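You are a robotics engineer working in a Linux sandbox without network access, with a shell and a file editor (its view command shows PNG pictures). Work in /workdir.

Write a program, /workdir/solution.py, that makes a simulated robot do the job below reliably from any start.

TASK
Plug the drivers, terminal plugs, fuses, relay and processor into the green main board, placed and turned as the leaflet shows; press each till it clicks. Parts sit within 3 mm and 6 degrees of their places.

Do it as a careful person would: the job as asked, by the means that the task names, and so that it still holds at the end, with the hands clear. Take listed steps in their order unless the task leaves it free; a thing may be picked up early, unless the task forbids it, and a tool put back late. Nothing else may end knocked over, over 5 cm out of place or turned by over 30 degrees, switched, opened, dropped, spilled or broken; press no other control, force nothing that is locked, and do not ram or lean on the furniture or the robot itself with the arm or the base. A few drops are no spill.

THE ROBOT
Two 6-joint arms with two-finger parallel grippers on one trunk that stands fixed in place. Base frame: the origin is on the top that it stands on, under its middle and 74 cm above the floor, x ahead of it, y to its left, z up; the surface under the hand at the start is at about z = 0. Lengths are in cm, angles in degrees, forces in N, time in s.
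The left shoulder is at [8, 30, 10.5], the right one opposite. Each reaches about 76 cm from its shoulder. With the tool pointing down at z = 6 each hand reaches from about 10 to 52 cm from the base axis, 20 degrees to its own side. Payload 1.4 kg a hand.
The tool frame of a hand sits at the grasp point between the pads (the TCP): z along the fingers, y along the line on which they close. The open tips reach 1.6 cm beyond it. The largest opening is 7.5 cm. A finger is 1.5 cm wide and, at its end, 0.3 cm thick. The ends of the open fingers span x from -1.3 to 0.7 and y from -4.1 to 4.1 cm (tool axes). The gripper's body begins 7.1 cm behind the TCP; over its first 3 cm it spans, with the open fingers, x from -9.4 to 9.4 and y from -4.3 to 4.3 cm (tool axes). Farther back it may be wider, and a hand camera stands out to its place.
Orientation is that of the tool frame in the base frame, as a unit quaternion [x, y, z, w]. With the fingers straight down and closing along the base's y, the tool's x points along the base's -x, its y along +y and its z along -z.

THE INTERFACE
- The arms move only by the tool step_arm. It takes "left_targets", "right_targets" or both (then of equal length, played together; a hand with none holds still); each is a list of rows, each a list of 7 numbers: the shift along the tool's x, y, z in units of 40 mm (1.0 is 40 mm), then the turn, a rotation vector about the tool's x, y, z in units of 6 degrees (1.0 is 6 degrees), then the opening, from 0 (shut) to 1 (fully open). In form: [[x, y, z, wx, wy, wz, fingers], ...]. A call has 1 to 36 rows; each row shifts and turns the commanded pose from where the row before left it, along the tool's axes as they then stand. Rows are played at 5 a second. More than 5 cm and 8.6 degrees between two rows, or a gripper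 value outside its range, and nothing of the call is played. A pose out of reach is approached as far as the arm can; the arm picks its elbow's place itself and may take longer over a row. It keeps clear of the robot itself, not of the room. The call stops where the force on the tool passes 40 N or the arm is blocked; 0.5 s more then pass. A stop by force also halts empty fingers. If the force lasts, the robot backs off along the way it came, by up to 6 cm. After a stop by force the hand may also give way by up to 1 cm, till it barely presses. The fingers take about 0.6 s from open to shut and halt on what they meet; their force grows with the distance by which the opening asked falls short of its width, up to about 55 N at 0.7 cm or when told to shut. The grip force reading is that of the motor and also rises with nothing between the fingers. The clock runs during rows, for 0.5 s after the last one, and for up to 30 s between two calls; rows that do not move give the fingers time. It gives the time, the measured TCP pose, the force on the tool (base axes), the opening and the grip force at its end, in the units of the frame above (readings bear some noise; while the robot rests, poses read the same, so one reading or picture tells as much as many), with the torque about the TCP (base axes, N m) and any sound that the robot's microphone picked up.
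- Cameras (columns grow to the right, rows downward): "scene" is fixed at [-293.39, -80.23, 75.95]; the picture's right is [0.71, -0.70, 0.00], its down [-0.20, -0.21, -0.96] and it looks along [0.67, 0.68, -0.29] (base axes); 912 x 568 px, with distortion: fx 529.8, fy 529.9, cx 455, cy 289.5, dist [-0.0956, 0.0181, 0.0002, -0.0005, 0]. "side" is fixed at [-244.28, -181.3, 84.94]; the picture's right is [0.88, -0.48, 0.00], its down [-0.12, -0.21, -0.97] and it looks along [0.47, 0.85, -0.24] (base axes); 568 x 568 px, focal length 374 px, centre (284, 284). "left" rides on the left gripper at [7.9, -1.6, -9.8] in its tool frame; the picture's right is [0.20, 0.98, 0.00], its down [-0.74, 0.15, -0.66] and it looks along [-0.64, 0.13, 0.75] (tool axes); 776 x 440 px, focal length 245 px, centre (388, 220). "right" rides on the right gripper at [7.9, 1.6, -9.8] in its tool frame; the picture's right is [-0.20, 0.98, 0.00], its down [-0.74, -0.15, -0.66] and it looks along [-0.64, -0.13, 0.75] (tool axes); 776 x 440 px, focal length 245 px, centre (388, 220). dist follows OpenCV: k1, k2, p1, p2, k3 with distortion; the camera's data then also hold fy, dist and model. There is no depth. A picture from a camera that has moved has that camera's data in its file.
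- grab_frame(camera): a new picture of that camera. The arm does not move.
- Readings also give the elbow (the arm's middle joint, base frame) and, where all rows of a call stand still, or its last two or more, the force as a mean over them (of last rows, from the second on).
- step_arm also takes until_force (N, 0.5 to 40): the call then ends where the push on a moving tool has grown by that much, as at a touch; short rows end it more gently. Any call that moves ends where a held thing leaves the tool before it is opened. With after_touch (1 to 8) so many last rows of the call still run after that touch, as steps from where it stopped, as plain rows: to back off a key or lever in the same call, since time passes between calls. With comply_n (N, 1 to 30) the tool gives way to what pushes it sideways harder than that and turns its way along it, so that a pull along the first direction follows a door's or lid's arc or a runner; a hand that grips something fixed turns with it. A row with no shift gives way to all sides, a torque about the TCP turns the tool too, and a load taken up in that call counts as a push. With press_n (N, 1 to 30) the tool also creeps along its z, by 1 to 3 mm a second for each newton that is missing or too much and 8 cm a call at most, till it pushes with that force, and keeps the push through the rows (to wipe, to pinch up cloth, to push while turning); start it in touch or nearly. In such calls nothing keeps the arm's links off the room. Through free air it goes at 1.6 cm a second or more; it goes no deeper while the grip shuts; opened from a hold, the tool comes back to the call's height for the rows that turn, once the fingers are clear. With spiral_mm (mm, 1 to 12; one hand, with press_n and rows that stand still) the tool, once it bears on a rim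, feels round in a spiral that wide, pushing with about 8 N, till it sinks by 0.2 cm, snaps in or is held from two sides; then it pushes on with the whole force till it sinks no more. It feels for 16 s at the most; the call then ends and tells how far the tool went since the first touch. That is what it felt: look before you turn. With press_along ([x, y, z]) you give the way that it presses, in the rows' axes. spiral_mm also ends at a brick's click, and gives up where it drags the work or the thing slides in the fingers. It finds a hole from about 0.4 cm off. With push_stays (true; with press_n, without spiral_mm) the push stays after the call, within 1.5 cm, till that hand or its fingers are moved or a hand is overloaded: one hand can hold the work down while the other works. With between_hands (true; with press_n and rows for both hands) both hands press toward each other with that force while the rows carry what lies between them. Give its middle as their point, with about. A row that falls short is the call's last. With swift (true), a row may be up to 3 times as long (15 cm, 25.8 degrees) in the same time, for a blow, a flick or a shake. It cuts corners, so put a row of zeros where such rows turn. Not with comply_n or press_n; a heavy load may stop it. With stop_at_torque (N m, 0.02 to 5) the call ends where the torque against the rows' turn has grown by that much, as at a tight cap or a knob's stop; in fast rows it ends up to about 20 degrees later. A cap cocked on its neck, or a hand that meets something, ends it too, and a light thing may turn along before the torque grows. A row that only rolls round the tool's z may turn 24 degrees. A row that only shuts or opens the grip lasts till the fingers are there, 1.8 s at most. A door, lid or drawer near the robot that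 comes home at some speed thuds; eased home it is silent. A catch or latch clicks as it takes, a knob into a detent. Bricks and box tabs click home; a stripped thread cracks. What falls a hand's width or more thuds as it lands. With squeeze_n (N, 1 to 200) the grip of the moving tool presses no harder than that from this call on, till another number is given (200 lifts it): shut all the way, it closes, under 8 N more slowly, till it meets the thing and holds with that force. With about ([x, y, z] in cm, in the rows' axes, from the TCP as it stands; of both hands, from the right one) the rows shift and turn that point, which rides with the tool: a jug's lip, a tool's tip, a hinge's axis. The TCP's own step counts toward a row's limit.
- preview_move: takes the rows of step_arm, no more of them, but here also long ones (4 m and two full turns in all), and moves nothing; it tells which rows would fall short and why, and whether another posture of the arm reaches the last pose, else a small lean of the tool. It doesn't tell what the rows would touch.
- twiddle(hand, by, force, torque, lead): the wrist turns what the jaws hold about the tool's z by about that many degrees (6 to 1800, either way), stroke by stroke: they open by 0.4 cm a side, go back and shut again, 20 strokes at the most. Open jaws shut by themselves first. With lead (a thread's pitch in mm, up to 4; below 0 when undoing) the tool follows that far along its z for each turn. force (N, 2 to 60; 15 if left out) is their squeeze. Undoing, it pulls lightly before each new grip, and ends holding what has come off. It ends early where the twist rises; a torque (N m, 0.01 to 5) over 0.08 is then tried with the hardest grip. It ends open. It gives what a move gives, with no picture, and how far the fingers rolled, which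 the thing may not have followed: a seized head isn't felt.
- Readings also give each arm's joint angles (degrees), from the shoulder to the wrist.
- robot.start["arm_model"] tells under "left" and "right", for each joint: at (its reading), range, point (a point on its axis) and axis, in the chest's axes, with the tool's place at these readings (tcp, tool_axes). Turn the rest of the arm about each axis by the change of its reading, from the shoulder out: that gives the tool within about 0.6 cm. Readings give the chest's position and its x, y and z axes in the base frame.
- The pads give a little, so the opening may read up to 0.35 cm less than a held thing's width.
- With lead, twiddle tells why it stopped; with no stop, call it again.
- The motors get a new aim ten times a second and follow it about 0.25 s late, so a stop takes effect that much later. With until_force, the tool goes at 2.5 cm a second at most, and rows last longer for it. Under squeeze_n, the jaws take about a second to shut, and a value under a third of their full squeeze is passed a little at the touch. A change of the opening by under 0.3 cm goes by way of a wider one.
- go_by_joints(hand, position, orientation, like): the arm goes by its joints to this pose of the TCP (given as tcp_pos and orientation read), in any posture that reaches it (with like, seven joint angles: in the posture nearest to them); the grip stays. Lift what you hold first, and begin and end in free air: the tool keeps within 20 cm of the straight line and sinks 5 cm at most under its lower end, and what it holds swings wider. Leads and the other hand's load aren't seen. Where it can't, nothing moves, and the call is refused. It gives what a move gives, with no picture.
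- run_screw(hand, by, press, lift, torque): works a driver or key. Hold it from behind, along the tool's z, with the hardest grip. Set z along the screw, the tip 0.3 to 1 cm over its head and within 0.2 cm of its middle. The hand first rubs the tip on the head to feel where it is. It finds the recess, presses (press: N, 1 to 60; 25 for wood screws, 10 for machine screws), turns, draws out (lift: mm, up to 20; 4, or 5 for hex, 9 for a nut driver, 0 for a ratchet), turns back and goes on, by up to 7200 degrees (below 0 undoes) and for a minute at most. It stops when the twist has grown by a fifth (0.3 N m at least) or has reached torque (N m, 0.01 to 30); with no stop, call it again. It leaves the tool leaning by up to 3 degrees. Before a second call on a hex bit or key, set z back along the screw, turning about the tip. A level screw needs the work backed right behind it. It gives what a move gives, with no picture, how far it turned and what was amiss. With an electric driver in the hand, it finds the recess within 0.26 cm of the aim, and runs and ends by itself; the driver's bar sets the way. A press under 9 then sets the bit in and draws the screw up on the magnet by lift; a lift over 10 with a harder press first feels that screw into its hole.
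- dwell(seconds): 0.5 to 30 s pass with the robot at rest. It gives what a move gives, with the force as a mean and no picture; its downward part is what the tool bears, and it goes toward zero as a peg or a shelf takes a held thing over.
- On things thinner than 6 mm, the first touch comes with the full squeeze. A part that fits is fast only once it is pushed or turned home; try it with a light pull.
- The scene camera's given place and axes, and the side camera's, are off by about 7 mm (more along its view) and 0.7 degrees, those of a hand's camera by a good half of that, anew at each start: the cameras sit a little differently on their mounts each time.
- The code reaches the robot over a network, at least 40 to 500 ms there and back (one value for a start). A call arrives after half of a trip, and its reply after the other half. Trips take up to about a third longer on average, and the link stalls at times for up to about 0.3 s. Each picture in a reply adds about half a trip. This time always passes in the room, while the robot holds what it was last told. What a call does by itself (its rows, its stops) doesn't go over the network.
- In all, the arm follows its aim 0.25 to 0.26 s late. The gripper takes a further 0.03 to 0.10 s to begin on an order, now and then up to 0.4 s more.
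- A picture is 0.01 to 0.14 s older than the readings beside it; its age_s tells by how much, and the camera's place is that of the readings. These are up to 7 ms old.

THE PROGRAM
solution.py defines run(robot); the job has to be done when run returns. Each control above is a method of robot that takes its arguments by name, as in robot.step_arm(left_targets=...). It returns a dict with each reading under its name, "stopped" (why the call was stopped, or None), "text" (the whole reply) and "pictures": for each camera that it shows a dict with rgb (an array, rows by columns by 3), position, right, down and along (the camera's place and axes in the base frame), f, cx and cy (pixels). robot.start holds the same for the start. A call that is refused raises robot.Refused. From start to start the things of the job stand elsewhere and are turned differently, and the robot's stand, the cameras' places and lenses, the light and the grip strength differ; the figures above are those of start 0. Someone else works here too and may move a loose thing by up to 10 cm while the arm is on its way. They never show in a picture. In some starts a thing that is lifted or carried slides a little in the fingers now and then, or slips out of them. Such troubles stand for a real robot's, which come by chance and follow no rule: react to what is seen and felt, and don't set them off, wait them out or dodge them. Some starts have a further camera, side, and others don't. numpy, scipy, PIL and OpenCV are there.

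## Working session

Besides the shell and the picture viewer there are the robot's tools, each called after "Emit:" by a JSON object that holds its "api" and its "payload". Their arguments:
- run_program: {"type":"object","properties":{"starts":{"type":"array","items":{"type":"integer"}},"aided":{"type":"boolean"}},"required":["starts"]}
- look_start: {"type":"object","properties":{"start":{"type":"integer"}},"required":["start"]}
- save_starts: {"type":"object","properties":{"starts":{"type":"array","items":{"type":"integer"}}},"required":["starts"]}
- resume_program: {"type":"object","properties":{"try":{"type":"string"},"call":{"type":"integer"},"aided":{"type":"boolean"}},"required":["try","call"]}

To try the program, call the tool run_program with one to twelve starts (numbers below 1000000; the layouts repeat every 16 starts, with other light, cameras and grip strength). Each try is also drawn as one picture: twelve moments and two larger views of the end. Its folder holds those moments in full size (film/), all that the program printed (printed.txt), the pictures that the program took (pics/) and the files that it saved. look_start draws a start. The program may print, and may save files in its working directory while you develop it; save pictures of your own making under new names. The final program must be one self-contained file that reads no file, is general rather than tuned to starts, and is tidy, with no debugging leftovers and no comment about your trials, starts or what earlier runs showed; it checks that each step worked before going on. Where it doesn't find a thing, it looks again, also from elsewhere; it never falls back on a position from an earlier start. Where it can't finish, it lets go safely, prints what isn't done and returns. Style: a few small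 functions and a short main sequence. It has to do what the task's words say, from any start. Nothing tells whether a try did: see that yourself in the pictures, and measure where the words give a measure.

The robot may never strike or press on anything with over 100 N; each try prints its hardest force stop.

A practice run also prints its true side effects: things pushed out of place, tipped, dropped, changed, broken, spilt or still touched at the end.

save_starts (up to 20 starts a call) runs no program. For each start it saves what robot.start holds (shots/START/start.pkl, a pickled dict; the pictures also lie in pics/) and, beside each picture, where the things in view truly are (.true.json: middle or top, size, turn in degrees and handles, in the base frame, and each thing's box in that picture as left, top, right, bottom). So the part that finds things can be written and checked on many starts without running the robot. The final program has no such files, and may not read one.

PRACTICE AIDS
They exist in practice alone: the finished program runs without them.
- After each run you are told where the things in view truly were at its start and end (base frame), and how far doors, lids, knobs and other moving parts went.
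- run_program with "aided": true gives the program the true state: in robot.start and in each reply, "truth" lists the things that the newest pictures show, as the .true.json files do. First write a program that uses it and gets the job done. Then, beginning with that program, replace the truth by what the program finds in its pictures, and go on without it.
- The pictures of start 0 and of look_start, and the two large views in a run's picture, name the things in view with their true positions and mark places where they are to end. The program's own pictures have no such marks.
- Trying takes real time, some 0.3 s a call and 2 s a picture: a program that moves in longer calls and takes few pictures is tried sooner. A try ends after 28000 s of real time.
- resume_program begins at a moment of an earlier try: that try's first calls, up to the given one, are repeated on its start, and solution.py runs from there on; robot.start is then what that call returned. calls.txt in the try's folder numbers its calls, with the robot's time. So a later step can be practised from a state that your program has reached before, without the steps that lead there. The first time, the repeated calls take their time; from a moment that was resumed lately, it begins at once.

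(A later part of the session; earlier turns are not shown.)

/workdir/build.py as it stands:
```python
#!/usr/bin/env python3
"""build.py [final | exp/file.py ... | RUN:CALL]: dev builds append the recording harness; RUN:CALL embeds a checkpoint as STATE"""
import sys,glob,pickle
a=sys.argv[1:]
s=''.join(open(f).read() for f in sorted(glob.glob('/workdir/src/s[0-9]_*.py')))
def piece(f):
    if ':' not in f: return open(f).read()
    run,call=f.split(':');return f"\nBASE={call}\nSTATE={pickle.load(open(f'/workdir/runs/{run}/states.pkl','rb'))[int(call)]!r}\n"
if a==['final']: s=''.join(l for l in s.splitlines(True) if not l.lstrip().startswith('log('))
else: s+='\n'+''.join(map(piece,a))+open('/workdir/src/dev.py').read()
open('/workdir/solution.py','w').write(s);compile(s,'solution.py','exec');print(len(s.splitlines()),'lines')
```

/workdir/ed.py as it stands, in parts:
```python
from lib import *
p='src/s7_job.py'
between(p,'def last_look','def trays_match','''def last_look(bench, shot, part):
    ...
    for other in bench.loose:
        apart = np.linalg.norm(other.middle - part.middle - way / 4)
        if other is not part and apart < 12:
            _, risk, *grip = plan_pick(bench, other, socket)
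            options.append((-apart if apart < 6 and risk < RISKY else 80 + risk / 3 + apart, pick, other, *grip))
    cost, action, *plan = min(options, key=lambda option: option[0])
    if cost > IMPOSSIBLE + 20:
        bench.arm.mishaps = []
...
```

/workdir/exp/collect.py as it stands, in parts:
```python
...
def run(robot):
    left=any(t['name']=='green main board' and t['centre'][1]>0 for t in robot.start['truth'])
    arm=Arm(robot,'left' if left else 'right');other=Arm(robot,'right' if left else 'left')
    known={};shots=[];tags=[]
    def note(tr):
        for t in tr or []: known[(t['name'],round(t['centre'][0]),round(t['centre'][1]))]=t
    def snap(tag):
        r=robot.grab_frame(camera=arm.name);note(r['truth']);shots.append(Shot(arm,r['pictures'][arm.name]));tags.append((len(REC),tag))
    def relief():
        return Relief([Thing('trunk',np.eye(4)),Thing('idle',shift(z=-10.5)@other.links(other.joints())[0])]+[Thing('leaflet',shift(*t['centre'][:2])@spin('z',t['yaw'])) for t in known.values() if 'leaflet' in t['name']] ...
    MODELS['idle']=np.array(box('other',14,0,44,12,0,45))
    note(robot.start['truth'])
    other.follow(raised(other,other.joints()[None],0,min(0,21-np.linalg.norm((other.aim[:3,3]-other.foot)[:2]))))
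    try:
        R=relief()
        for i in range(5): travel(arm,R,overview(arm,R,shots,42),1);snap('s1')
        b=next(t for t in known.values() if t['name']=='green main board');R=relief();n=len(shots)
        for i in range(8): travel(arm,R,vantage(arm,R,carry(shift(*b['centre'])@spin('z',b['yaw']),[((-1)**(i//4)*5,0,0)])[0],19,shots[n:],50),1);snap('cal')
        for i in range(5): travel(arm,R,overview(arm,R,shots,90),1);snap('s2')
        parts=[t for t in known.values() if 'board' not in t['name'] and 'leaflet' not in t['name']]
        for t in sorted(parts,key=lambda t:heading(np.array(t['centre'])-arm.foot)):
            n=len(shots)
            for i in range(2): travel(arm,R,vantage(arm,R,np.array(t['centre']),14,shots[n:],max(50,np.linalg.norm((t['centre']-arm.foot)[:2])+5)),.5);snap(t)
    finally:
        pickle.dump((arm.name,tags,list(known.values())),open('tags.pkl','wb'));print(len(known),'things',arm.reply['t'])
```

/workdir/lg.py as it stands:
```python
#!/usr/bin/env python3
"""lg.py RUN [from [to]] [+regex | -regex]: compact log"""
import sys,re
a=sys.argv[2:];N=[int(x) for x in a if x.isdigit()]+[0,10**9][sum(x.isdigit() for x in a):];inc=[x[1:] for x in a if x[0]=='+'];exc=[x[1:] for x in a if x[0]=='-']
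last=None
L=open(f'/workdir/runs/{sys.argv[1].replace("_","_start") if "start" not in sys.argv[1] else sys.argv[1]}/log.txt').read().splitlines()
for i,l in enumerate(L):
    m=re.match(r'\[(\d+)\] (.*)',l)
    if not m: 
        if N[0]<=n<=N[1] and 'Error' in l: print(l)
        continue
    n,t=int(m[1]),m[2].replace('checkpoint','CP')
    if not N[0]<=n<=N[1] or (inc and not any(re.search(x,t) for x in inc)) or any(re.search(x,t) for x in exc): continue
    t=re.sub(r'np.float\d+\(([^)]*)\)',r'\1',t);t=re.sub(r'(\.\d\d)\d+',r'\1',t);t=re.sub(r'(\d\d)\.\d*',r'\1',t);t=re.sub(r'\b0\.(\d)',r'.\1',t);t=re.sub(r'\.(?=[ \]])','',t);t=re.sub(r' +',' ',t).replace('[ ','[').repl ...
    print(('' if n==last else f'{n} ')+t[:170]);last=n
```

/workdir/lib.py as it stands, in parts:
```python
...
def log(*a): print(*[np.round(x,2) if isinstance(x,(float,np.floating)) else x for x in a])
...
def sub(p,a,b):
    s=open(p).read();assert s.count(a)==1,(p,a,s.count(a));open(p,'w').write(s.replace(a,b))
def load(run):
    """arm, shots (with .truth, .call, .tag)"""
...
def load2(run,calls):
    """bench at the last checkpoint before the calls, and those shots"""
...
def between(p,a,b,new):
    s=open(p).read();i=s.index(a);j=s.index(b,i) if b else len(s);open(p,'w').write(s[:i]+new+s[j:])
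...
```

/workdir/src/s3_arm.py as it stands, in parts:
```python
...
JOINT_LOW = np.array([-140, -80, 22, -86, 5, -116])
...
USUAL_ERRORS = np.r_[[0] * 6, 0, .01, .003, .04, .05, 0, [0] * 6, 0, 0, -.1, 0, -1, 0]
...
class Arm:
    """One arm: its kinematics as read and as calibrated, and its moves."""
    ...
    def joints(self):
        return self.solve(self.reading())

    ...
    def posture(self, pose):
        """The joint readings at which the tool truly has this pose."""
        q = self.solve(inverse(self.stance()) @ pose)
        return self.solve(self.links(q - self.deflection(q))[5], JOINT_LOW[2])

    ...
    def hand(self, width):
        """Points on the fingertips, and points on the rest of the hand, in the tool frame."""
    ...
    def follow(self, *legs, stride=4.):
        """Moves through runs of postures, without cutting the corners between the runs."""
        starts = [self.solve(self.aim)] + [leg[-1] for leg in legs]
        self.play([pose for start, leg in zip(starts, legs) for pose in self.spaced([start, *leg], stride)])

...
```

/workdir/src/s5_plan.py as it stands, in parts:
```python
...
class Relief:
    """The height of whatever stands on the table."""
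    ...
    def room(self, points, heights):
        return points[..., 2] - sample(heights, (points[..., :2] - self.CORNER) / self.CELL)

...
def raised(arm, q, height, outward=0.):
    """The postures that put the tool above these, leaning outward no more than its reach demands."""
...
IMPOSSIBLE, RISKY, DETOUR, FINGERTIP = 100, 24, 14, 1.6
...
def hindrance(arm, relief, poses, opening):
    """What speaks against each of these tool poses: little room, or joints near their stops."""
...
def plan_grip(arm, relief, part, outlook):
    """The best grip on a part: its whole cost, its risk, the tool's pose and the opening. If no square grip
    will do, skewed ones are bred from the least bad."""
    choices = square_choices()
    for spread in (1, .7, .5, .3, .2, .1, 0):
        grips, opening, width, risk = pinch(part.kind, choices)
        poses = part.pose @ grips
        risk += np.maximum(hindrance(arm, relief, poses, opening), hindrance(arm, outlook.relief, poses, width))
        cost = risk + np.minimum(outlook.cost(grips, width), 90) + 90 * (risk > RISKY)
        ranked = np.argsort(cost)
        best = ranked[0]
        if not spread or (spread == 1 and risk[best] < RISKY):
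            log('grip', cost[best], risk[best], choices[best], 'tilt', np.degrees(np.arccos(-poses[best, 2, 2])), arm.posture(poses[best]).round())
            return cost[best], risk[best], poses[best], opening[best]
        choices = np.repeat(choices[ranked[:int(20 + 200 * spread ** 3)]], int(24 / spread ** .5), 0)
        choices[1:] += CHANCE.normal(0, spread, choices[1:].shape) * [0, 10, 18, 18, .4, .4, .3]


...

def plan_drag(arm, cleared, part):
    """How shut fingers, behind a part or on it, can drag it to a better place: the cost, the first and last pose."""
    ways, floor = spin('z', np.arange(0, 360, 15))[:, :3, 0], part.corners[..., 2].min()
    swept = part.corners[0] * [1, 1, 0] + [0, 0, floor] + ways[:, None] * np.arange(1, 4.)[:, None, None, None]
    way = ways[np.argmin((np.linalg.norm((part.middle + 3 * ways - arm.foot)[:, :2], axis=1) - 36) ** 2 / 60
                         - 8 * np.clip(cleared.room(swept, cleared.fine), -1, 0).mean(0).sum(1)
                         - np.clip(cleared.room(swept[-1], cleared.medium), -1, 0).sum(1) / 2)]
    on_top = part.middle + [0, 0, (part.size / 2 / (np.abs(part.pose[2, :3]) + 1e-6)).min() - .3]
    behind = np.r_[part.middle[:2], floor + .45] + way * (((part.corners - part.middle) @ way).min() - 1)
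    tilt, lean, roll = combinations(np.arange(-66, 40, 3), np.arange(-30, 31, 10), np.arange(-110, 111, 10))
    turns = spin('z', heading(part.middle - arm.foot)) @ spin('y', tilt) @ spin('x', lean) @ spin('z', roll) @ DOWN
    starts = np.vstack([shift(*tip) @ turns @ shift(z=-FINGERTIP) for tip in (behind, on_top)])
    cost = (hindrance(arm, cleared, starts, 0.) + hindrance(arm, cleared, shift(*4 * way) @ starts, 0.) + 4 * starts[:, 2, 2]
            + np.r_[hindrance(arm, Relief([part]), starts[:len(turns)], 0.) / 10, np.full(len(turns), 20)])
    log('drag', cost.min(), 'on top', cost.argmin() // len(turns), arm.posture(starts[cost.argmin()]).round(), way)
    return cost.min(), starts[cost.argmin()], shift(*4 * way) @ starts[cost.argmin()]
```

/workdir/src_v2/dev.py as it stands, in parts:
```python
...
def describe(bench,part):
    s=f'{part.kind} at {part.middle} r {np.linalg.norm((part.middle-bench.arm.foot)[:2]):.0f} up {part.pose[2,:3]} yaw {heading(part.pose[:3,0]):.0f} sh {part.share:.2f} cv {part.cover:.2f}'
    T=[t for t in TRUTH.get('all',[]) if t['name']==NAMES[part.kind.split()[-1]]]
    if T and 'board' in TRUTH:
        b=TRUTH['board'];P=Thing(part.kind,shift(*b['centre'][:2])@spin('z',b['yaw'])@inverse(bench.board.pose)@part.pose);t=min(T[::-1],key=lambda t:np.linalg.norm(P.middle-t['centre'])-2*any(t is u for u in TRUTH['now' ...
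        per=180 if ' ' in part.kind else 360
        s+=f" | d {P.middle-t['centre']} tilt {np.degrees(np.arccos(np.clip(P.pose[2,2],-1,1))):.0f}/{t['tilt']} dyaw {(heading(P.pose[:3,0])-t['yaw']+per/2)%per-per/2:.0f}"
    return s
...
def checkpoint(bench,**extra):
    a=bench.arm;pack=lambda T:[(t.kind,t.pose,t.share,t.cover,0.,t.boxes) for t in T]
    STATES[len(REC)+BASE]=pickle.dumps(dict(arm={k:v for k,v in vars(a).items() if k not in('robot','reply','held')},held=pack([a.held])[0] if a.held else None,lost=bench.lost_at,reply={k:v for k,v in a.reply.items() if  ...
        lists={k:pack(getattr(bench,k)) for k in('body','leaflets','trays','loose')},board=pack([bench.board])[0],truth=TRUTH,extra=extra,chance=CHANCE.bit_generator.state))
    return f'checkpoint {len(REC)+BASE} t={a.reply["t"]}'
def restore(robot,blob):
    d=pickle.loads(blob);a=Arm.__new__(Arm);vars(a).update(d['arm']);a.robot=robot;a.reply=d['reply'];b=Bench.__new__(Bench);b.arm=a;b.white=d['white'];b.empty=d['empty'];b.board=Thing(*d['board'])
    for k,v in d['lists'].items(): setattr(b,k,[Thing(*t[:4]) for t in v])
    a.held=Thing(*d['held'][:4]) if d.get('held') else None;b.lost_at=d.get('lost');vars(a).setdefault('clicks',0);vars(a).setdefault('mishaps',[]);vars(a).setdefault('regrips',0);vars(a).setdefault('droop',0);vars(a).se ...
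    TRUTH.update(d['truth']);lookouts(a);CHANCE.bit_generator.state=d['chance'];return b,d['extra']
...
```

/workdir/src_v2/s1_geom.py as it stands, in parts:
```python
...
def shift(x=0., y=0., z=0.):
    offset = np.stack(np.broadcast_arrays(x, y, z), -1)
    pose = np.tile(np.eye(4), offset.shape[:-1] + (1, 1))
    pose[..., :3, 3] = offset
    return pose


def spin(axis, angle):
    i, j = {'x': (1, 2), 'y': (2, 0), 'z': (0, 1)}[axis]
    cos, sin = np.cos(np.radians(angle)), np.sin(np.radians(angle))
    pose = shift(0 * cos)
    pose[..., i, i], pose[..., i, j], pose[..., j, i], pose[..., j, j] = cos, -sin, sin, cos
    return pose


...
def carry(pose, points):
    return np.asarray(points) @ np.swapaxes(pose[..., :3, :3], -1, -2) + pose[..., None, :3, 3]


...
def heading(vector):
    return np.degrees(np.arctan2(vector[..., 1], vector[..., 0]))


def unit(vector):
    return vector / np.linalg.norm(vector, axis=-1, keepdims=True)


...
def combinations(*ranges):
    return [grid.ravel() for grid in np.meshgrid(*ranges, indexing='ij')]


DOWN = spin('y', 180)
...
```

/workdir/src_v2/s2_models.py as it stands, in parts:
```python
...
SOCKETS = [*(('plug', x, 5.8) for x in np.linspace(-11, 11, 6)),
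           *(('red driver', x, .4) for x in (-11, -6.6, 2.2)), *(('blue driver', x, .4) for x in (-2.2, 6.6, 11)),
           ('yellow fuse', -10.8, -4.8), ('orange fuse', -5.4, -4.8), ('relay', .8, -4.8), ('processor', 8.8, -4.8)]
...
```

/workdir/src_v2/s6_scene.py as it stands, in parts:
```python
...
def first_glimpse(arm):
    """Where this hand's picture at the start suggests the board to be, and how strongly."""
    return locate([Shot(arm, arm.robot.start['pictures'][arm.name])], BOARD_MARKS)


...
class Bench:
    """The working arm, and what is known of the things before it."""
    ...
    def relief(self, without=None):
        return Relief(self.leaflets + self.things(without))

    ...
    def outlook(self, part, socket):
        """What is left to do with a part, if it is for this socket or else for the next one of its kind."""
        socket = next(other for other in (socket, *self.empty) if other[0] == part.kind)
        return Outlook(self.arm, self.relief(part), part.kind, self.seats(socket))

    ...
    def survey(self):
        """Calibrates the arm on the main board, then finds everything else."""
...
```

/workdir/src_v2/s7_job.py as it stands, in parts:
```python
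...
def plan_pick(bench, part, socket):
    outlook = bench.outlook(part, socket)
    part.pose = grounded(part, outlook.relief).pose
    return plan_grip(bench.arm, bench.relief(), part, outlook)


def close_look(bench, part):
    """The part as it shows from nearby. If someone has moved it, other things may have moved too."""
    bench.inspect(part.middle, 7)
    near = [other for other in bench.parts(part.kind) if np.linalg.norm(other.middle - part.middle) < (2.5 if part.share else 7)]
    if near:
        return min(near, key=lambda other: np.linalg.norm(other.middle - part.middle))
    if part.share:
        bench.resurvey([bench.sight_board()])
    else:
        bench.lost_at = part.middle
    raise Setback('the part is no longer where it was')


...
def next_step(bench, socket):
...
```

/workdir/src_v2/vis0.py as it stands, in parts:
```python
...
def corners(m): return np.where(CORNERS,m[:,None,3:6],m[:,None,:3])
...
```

```bash
cd /workdir && export OMP_NUM_THREADS=1 && sed -i 's/options.append((-apart if apart < 6 and risk < RISKY else 80 + risk \/ 3 + apart, pick, other, \*grip))/options.append((risk - 30 if apart < 6 and risk < RISKY else max(risk, 70) + apart, pick, other, *grip))/; s/if cost > IMPOSSIBLE + 20:/if cost > IMPOSSIBLE:/' ed.py && cat >> ed.py <<'E'
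between('src/s5_plan.py','def plan_drag',None,'''def plan_drag(arm, cleared, part):
    """How shut fingers, behind a part or else on it, can drag it to a better place: the cost, the first pose,
    the way to go and the force to bear down with."""
    ways, floor, own = spin('z', np.arange(0, 360, 15))[:, :3, 0], part.corners[..., 2].min(), Relief([part])
    swept = part.corners[0] * [1, 1, 0] + [0, 0, floor] + ways[:, None] * np.arange(1, 5.)[:, None, None, None]
    way = ways[np.argmin((np.linalg.norm((part.middle + 4 * ways - arm.foot)[:, :2], axis=1) - 36) ** 2 / 50
                         - 8 * np.clip(cleared.room(swept, cleared.fine), -1, 0).mean(0).sum(1)
                         - np.clip(cleared.room(swept[-1], cleared.medium), -1, 0).sum(1) / 2)]
    beyond, tilt, lean, roll = combinations(np.linspace(-.7, ((part.middle - part.corners) @ way).max() + 1.5, 6),
                                            np.arange(-66, 40, 3), np.arange(-30, 31, 15), np.arange(-110, 111, 10))
    starts = (shift(*(part.middle - np.outer(beyond, way)).T) @ spin('z', heading(part.middle - arm.foot))
              @ spin('y', tilt) @ spin('x', lean) @ spin('z', roll) @ DOWN @ shift(z=-FINGERTIP))
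    tips = carry(starts, arm.hand(0.)[0])
    height = np.maximum(tips[..., 2].min(1) - own.room(tips, own.fine).min(1) - .3 - floor, .1)
    starts = shift(z=floor + height - tips[..., 2].min(1)) @ starts
    cost = (hindrance(arm, cleared, starts, 0.) + hindrance(arm, cleared, shift(*5.5 * way) @ starts, 0.) + 4 * starts[:, 2, 2]
            + (height > .1) * (20 - 5 * beyond))
    best = cost.argmin()
    log('drag', cost.min(), 'beyond', beyond[best], 'height', height[best], arm.posture(starts[best]).round(), way)
    return cost[best], starts[best], 5.5 * way, 3 * (height[best] > .3)
''')
sub('src/s5_plan.py',"""        cost = risk + np.minimum(outlook.cost""","""        risk += np.maximum(JOINT_LOW[2] + 20 - arm.posture(poses)[:, 2], 0)
        cost = risk + np.minimum(outlook.cost""")
E
python3 ed.py && cat > t26.py <<'E'
from lib import *
import lib
for run in sys.argv[1:]:
    S=pickle.load(open(f'runs/{run.replace("_","_start")}/states.pkl','rb'));c=sorted(S)[1]
    b,_=load2(run,[c]);b.troubles={};a=b.arm
    r=lambda p:np.linalg.norm((p.middle-a.foot)[:2])
    for p in sorted(b.loose,key=r):
        if 15<r(p)<63: continue
        print(run,describe(b,p).split(' sh')[0]);t=time.time()
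        _,risk,*g=plan_pick(b,p,next(s for s in SOCKETS if s[0]==p.kind))
        if risk>RISKY: d=plan_drag(a,b.relief(p),p);print('   radial',d[2]@unit((p.middle-a.foot)*[1,1,0]),'t',time.time()-t)
E
python3 t26.py 027_0 027_10 027_7 027_12 027_11
```

```text
027_0 blue driver at [72.14 41.49  0.68] r 67 up [-0.72  0.02  0.7 ] yaw -6
grip 33.29 4.82 [  0.  -96.    0.    0.   -0.3   0.    1.1] tilt 50.35 [-13.  64.  41.  28.  75. -13.]
027_0 blue driver at [74.42 32.52  0.84] r 68 up [ 0.05 -0.06  1.  ] yaw 139
grip 30.57 14.86 [  2.   -50.06 -16.91   4.4   -0.21   0.15   1.09] tilt 52.1 [ -5.  66.  39.  28.  70. -34.]
027_0 red driver at [76.85 39.4   0.85] r 71 up [-0.07 -0.08  0.99] yaw -32
grip 273.62 167.37 [  0.   -53.8  -21.48 -16.34  -0.47  -0.32   0.92] tilt 56.65 [-11.  76.  22.  29.  76.  -8.]
drag 6.83 beyond 2.78 height 1.57 [ -6.  73.  30.  28.  90. -79.] [-0. -1.  0.]
   radial -0.723228897675555 t 1.7842745780944824
027_10 red driver at [73.56 27.93  1.26] r 68 up [ 0.02 -0.05  1.  ] yaw 119
grip 37.5 13.12 [  3.  -54.    0.    0.   -0.3   0.    1.1] tilt 54.0 [  8.  70.  32.  36. 119.  23.]
027_10 yellow fuse at [77.35 30.38  0.4 ] r 71 up [ 0.01 -1.    0.06] yaw -164
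grip 279.19 161.24 [  5.   123.12  -1.86 -18.02  -0.43   0.51   1.08] tilt 56.9 [  3.  71.  36.  22. 107.  27.]
drag 20.19 beyond 0.77 height 0.46 [ -0.  72.  34.  28.  74. -72.] [-0.26  0.97  0.  ]
   radial -1.395275245351738 t 1.9564332962036133
027_7 red driver at [70.48 29.15  1.18] r 64 up [-0.05  0.02  1.  ] yaw 1
grip 11.31 4.88 [  0.  -45.    0.    0.   -0.3   0.    1.1] tilt 45.0 [ 1. 56. 51. 23. 90.  5.]
027_7 orange fuse at [69.51 49.23  0.33] r 66 up [ 0.03 -1.    0.08] yaw -32
grip 140.21 25.68 [   1.   -135.34   16.58   12.41   -0.22    0.06    1.27] tilt 47.65 [-14.  64.  39.  26. 105.  22.]
drag -2.94 beyond 2.68 height 0.1 [-17.  69.  32.  35.  74. -96.] [-0.97 -0.26  0.  ]
   radial -5.497142369771563 t 2.2606101036071777
027_12 red driver at [ 12.57 -32.08   0.58] r 7 up [-0.12  0.01  0.99] yaw -64
grip 16.87 16.49 [ 1.   21.07 -5.49  0.72 -0.25 -0.7   1.  ] tilt 23.67 [ -2.  -5. 140.  66.  91. -28.]
027_12 red driver at [ 16.16 -25.62   1.19] r 11 up [-0.02 -0.01  1.  ] yaw 107
grip 4.47 3.19 [ 3.   24.    0.    0.   -0.15  0.    1.1 ] tilt 24.0 [ 20.   5. 131.  66.  90.   2.]
027_12 red driver at [  0.03 -17.99   1.44] r 13 up [ 0.02 -0.03  1.  ] yaw 168
grip 1.74 0.8 [0.  3.  0.  0.  0.3 0.  1.1] tilt 3.0 [130. -19. 142.  56.  93. -38.]
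027_12 plug at [ 69.53 -42.67   0.99] r 65 up [-0.02 -0.08  1.  ] yaw -54
grip 28.98 12.64 [  0.   -54.     0.     0.    -0.15   0.     1.1 ] tilt 54.0 [ -3.  68.  33.  36. 131.  36.]
027_12 plug at [ 68.92 -49.35   0.79] r 66 up [ 0.02 -0.15  0.99] yaw -135
grip 42.38 19.73 [  1.   -57.     0.     0.    -0.15   0.     1.1 ] tilt 48.37 [-12.  69.  29.  37. 117.  22.]
027_11 red driver at [ 15.97 -27.49   1.35] r 10 up [ 0.98  0.05 -0.17] yaw -48
grip 31.61 14.02 [  5.  117.    0.    0.   -0.3   0.    1.1] tilt 27.22 [ 18.   8. 131.  68.  93.  -8.]
027_11 processor at [ 65.03 -53.63   0.26] r 64 up [0.02 0.03 1.  ] yaw 42
grip 12.12 5.9 [  3.  -45.    0.    0.   -0.3   0.    1.1] tilt 43.47 [-18.  61.  42.  36. 112.  24.]
```

```bash
cd /workdir && export OMP_NUM_THREADS=1 && python3 - <<'E'
from lib import *
sub('src/s7_job.py',"other.middle - part.middle - way / 4)","other.middle - part.middle)")
sub('src/s7_job.py',"apart < 6 and","apart < 6.5 and")
E
cat > exp/far2.py <<'E'

LIMIT=1300
def run(robot):
    idle, arm = sorted((Arm(robot, name) for name in ('left', 'right')), key=lambda arm: first_glimpse(arm)[1])
    with suppress(Setback):
        idle.follow(raised(idle, idle.joints()[None], 0, min(0, 21 - np.linalg.norm((idle.aim[:3, 3] - idle.foot)[:2]))))
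    bench = Bench(arm, idle);bench.survey()
    r=lambda p:np.linalg.norm((p.middle-arm.foot)[:2]);ex=lambda p:max(r(p)-65,13-r(p),1 if not p.share and r(p)>56 else -1)
    for _ in range(40):
        if not arm.held:
            p=max(bench.loose,key=ex)
            if ex(p)<0: break
            at=p.middle;bench.parts=lambda kind:[q for q in bench.loose if q.kind==kind and np.linalg.norm(q.middle-at)<7] or [q for q in bench.loose if q.kind==kind]
            socket=next(s for s in bench.empty if s[0]==p.kind);log('TARGET',describe(bench,p))
        try:
            log(checkpoint(bench), socket);next_step(bench,socket)
        except (Setback, robot.Refused) as e: log('SETBACK',e)
    print('left',[(p.kind,round(r(p))) for p in bench.loose if ex(p)>-3],'empty',len(bench.empty))
E
./build.py exp/far2.py && cat fake.py | head -60
```

```text
1746 lines
"""fake.py RUN_N [events]: smoke test of solution.py in a kinematic world drawn by its own renderer. events: drop=call board=call"""
import lib
from lib import *
d=state(sys.argv[1].replace('_','_start'),min(pickle.load(open(f"runs/{sys.argv[1].replace('_','_start')}/states.pkl",'rb'))));EV=dict((a.split('=')[0],int(a.split('=')[1])) for a in sys.argv[2:])
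COL=dict(red=(200,40,40),orange=(240,120,30),yellow=(230,200,40),green=(50,170,60),blue=(40,80,200),purple=(80,50,120),black=(25,25,25),slate=(50,50,55),plate=(90,90,90),metal=(190,190,190),white=(230,230,230),gold=(150,120,40),wood=(110,90,50),pcb=(30,80,50),teal=(80,115,130),table=(150,150,150),paper=(220,220,220))
LUT=np.array([np.array(COL[p])*s for p in PAINTS for s in(.6,.8,1)]+[(150,150,150)])
class Fake:
    class Refused(Exception): pass
    def __init__(s):
        s.start=pickle.load(open(f"shots/{int(sys.argv[1].split('_')[1])%16}/start.pkl",'rb'));s.r={k:v for k,v in s.start.items() if k!='pictures'};s.arms={h:Arm(s,h) for h in('left','right')};s.n=0;s.held=None;s.snapped=False
        s.board=Thing(*d['board'][:2]);s.big=[Thing(*t[:2]) for t in d['lists']['trays']];s.parts=[grounded(Thing(*t[:2]),Relief(s.big)) for t in d['lists']['loose']]
    def reply(s,h,text=''):
        a=s.arms[h];s.n+=1;s.r.update({h+'_tcp_pos':a.aim[:3,3].tolist(),h+'_orientation':Rotation.from_matrix(a.aim[:3,:3]).as_quat().tolist(),'text':text,'stopped':None});a.reply=s.r;return dict(s.r,pictures={})
    def go_by_joints(s,hand,position,orientation,like=None): return s.reply(hand)
    def step_arm(s,**k):
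        h=list(k)[0].split('_')[0];a=s.arms[h];text='';assert len(k[h+'_targets'])<=36
        for row in k[h+'_targets']:
            assert np.linalg.norm(row[:3])<1.25 and np.linalg.norm(row[3:6])<1.43 and 0<=row[6]<=1,row
            w=row[6]*7.5
            if w>0: s.held=None
            elif not s.held and s.r[h+'_grip_width']>0:
                p=min(s.parts,key=lambda p:np.linalg.norm(p.middle-a.tool()[:3,3]));q=Thing(p.kind,inverse(a.tool())@p.pose)
                if np.linalg.norm(q.middle-[0,0,1.3])<1.8: s.held=p,squared(q);s.snapped=False
            a.aim=a.aim@from_vector(np.array(row[:6])*[4,4,4,6,6,6]);s.r['t']+=.2;s.r[h+'_grip_width']=np.ptp(s.held[1].corners[0,:,1]) if s.held else w
            if s.held:
                p=s.held[0];p.pose=a.tool(a.solve(a.aim))@s.held[1].pose
                for _,x,y in SOCKETS:
                    if distance(p.pose,s.board.pose@shift(x,y,SEAT))<.9 and s.snapped is False: text='heard: snap';s.snapped=shift(x,y,SEAT)@spin('z',90*round(heading((inverse(s.board.pose)@p.pose)[:3,0])/90))
                if s.snapped is not False: p.pose=s.board.pose@s.snapped;p.seat=s.snapped
        r=s.reply(h,text)
        if s.held and s.snapped is not False:
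            aim=a.aim;a.aim=a.links(a.posture(s.held[0].pose@inverse(s.held[1].pose)))[5];r=s.reply(h,text);a.aim=aim
        elif s.held and s.n>EV.get('drop',1e9): del EV['drop'];p=s.held[0];p.pose=shift(*p.middle[:2]+[1,2])@layings(p.kind)[0][1];s.held=None;r[h+'_grip_width']=s.r[h+'_grip_width']=0;r['stopped']='it fell'
        if s.n>EV.get('board',1e9):
            del EV['board'];s.board.pose=shift(3,-4)@s.board.pose@spin('z',8)
            for p in s.parts: p.pose=s.board.pose@p.seat if hasattr(p,'seat') else p.pose
        return r
    def grab_frame(s,camera):
        a=s.arms[camera];c=a.reading()@a.given_mount;rgb=np.uint8(blur(np.float32(LUT[render([s.board,*s.big,*s.parts],a.tool()@a.mount())[1]]),.8))
        return dict(text='',pictures={camera:dict(rgb=rgb,position=c[:3,3],right=c[:3,0],down=c[:3,1],along=c[:3,2])})
G={};exec(compile(open('solution.py').read(),'/workdir/solution.py','exec'),G);F=Fake();os.makedirs('runs/000_start0',exist_ok=True);os.chdir('runs/000_start0')
if 'only' in EV: G['assemble']=lambda b:[G['fill'](b,SOCKETS[i]) for i in (0,12,15)]
G['run'](F)
```

```bash
cd /workdir && export OMP_NUM_THREADS=1 && python3 - <<'E'
import pickle
s=open('exp/far2.py').read()
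i=s.index('    idle, arm =');j=s.index('    r=lambda')
open('exp/quick.py','w').write(s[:i]+"    bench,_=restore(robot,STATE);bench.troubles={};arm=bench.arm=Arm(robot,bench.arm.name);arm.errors=USUAL_ERRORS+0;bench.white=(150.,150.,150.)\n"+s[j:].replace('range(40)','range(8)'))
print(sorted(pickle.load(open('runs/018_start0/states.pkl','rb')))[:3])
E
c=$(python3 -c "import pickle;print(min(pickle.load(open('runs/018_start0/states.pkl','rb'))))"); ./build.py exp/quick.py 018_start0:$c && time timeout 500 python3 fake.py 018_0; ./lg.py 000_0 0 999 -stock -upset -sight -press -hold -check | cut -c1-170
```

```text
[37]
1746 lines
left [('plug', 57), ('plug', 21), ('plug', 37), ('plug', 25), ('plug', 29), ('plug', 31), ('red driver', 50), ('red driver', 42), ('blue driver', 69), ('blue driver', 41), ('yellow fuse', 54), ('orange fuse', 61), ('relay', 23), ('processor', 17), ('blue driver', 36), ('red driver', 69)] empty 16
real 71 s, cpu 71 s
37 TARGET red driver at [76 39 .96] r 72 up [-.07 -.03 1] yaw 152 sh .90 cv .69 | d [.16 .02 -.24] tilt 4/0 dyaw 1
CP 37 t=.0 ('red driver', -11, .4)
grip 272 166 [2 -52 -21 -12 -.39 -.23 1.45] tilt 55 [-9 76 22 27 82 -9]
43 grip 272 166 [2 -53 -10 26 -.42 .38 1.02] tilt 54 [-10 76 22 30 70 -50]
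drag 5.68 beyond 3.51 height 1.55 [-6 74 33 20 122 91] [-.26 -.97 0]
grip 28 13 [2 -50 -14 5.89 -.27 .25 1.09] tilt 51 [-5 65 40 25 73 -32]
grip 24 3.24 [1 63 0 0 .3 0 1.1] tilt 42 [-1 54 55 33 110 28]
grip 33 4.27 [2 -99 0 0 -.15 0 1.1] tilt 50 [-12 63 44 24 78 -14]
45 last look [0 -.02 -.01 -.29 0 .36] blue driver at [71 41 1.25] r 67 up [.75 -.05 .66] yaw 178 sh .97 cv .68 | d [-.01 .1 .15] tilt 49/37 dyaw 6
47 at grip [0 0 0 0 .01 -0]
50 CP 50 t=11 ('red driver', -11, .4)
rest 15 up [1 0 0] [39 45] [-30 23 99 61 99 105]
56 laid blue driver at [38 46 1.18] r 36 up [1 0 0] yaw -45 sh .00 cv .00 | d [-6.05 .94 -.02] tilt 90/0 dyaw -38
TARGET red driver at [76 39 1.09] r 72 up [0 0 1] yaw 152 sh .98 cv .64 | d [.17 .03 -.11] tilt 0/0 dyaw 1
CP 56 t=19 ('red driver', -11, .4)
grip 276 166 [2 -59 -6.18 34 -.04 .16 .98] tilt 59 [-12 71 36 18 63 -56]
60 grip 275 165 [2 -52 -21 -11 -.55 -.24 1.27] tilt 55 [-9 76 22 27 82 -10]
drag 6.73 beyond 2.76 height 1.44 [-6 74 31 20 76 -89] [-.87 .5 0]
grip 32 13 [2 -49 -16 8.44 -.12 .24 .96] tilt 51 [-4 65 41 24 74 -35]
grip 28 3.24 [1 63 0 0 .3 0 1.1] tilt 42 [-1 54 55 33 110 28]
62 last look [0 -.01 0 .04 -.02 -.1] red driver at [76 39 1.08] r 72 up [0 0 1] yaw 152 sh .99 cv .66 | d [.16 .02 -.12] tilt 0/0 dyaw 1
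65 dragged [-6.55 2.57 -3.84 -1.12 6.58 .54]
66 TARGET red driver at [74 40 1.09] r 69 up [0 0 1] yaw 153 sh .00 cv .69 | d [-2.21 1.42 -.11] tilt 0/0 dyaw 1
CP 66 t=33 ('red driver', -11, .4)
grip 136 26 [2 -49 -20 -11 -.33 -.09 1.22] tilt 52 [-11 68 36 24 81 -13]
70 grip 278 168 [0 -52 -22 -16 -.46 -.33 .74] tilt 55 [-9 76 22 27 83 -5]
drag 7.18 beyond 2.75 height 1.61 [-9 72 37 7 89 49] [-.87 .5 0]
grip 33 14 [2 -50 -15 5.06 -.32 .16 .96] tilt 52 [-5 65 42 23 73 -31]
grip 28 3.24 [1 63 0 0 .3 0 1.1] tilt 42 [-1 54 55 33 110 28]
72 last look [0 0 0 -.12 .08 -.14] red driver at [76 39 1.08] r 72 up [0 0 1] yaw -28 sh .99 cv .54 | d [.16 .02 -.12] tilt 0/0 dyaw 1
75 dragged [-6.44 2.61 -3.85 -.24 6.55 .03]
76 TARGET red driver at [74 40 1.09] r 69 up [0 0 1] yaw -27 sh .00 cv .67 | d [-2.21 1.41 -.11] tilt 0/0 dyaw 1
CP 76 t=47 ('red driver', -11, .4)
grip 136 26 [0 -49 -20 -9.95 -.33 -.12 1.17] tilt 52 [-11 68 35 24 80 -14]
80 grip 277 167 [2 -58 -5.92 34 -.15 .18 .87] tilt 58 [-12 72 33 21 63 -56]
drag 10 beyond 2.75 height 1.72 [-10 75 32 19 88 98] [-.87 .5 0]
grip 32 13 [2 -50 -14 6.36 -.23 .23 1.13] tilt 51 [-5 65 40 24 73 -33]
grip 28 3.24 [1 63 0 0 .3 0 1.1] tilt 42 [-1 54 55 33 110 28]
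82 last look [-.01 -.01 .01 .07 .11 .25] red driver at [76 39 1.1] r 72 up [0 0 1] yaw 153 sh .96 cv .52 | d [.16 .01 -.1] tilt 0/0 dyaw 1
85 dragged [-6.4 2.61 -3.82 -.11 6.49 .06]
86 TARGET red driver at [74 40 1.09] r 69 up [0 0 1] yaw 152 sh .00 cv .66 | d [-2.21 1.42 -.11] tilt 0/0 dyaw 1
CP 86 t=66 ('red driver', -11, .4)
grip 138 27 [2 -49 -20 -10 -.29 -.16 1.04] tilt 52 [-11 69 34 25 81 -14]
90 grip 278 168 [2 -53 -22 -13 -.54 -.32 1.18] tilt 56 [-9 73 28 22 82 -7]
drag 17 beyond 1.37 height 2.01 [-12 71 37 16 56 -83] [-.87 .5 0]
grip 34 14 [2 -51 -13 7.89 -.45 .26 1.13] tilt 52 [-5 65 42 24 70 -35]
grip 28 3.24 [1 63 0 0 .3 0 1.1] tilt 42 [-1 54 55 33 110 28]
92 last look [-.01 0 0 -.02 .16 -.25] red driver at [76 39 1.08] r 72 up [0 0 1] yaw 152 sh .99 cv .63 | d [.17 .01 -.12] tilt 0/0 dyaw 1
95 dragged [-6.35 2.6 -3.65 -1.46 6.42 1.1]
96 TARGET red driver at [74 40 1.09] r 69 up [0 0 1] yaw 153 sh .00 cv .73 | d [-2.2 1.4 -.11] tilt 0/0 dyaw 1
CP 96 t=79 ('red driver', -11, .4)
grip 137 27 [2 -50 -18 -9.16 -.45 -.16 1.28] tilt 53 [-11 67 36 24 78 -15]
100 grip 282 172 [2 -53 -22 -17 -.36 -.39 1.2] tilt 56 [-9 76 22 26 82 -4]
drag 21 beyond .68 height 2.01 [-7 71 32 28 106 101] [-.87 .5 0]
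grip 33 13 [2 -50 -15 7.06 -.2 .15 1] tilt 51 [-5 65 42 23 74 -33]
grip 28 3.24 [1 63 0 0 .3 0 1.1] tilt 42 [-1 54 55 33 110 28]
102 last look [-.01 -.02 .04 -.05 .02 -.12] red driver at [76 39 1.12] r 72 up [0 0 1] yaw 152 sh .97 cv .62 | d [.15 0 -.08] tilt 0/0 dyaw 1
105 dragged [-6.6 2.54 -3.64 -.04 6.7 -.51]
106 TARGET red driver at [74 40 1.09] r 69 up [0 0 1] yaw 153 sh .00 cv .66 | d [-2.21 1.41 -.11] tilt 0/0 dyaw 1
CP 106 t=93 ('red driver', -11, .4)
grip 138 28 [2 -49 -20 -11 -.28 -.11 1.01] tilt 52 [-11 68 35 24 81 -12]
110 grip 278 167 [0 -52 -22 -14 -.54 -.29 .79] tilt 55 [-9 75 22 27 83 -7]
drag 24 beyond 1.37 height 2.01 [-14 77 28 13 69 46] [-.87 .5 0]
grip 33 13 [2 -49 -16 5.65 -.24 .27 1.24] tilt 51 [-4 65 42 23 74 -32]
grip 28 3.24 [1 63 0 0 .3 0 1.1] tilt 42 [-1 54 55 33 110 28]
112 last look [.02 .02 -.01 .02 -.02 -.02] red driver at [76 39 1.07] r 72 up [0 0 1] yaw -27 sh .98 cv .63 | d [.18 .03 -.13] tilt 0/0 dyaw 1
115 dragged [-6.09 2.64 -3.45 -.52 5.69 .55]
real	1m11.609s
user	1m7.744s
sys	0m3.794s
```

```bash
cd /workdir && export OMP_NUM_THREADS=1 && python3 - <<'E'
from lib import *
sub('src/s5_plan.py',"""            + (height > .1) * (20 - 5 * beyond))""","""            + hindrance(arm, cleared, shift(*5.5 * way[:2], -height) @ starts, 0.) / 20 + (height > .1) * (20 - 5 * beyond))""")
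sub('src/s5_plan.py',"3 * (height[best] > .3)","2.5 * (height[best] > .3)")
E
./build.py exp/far2.py; python3 t26.py 027_0 | tail -3
```

```text
1746 lines
grip 273.62 167.37 [  0.   -53.8  -21.48 -16.34  -0.47  -0.32   0.92] tilt 56.65 [-11.  76.  22.  29.  76.  -8.]
drag 13.56 beyond 2.78 height 1.57 [ -6.  73.  30.  28.  90. -79.] [-0. -1.  0.]
   radial -0.723228897675555 t 1.922163486480713
```

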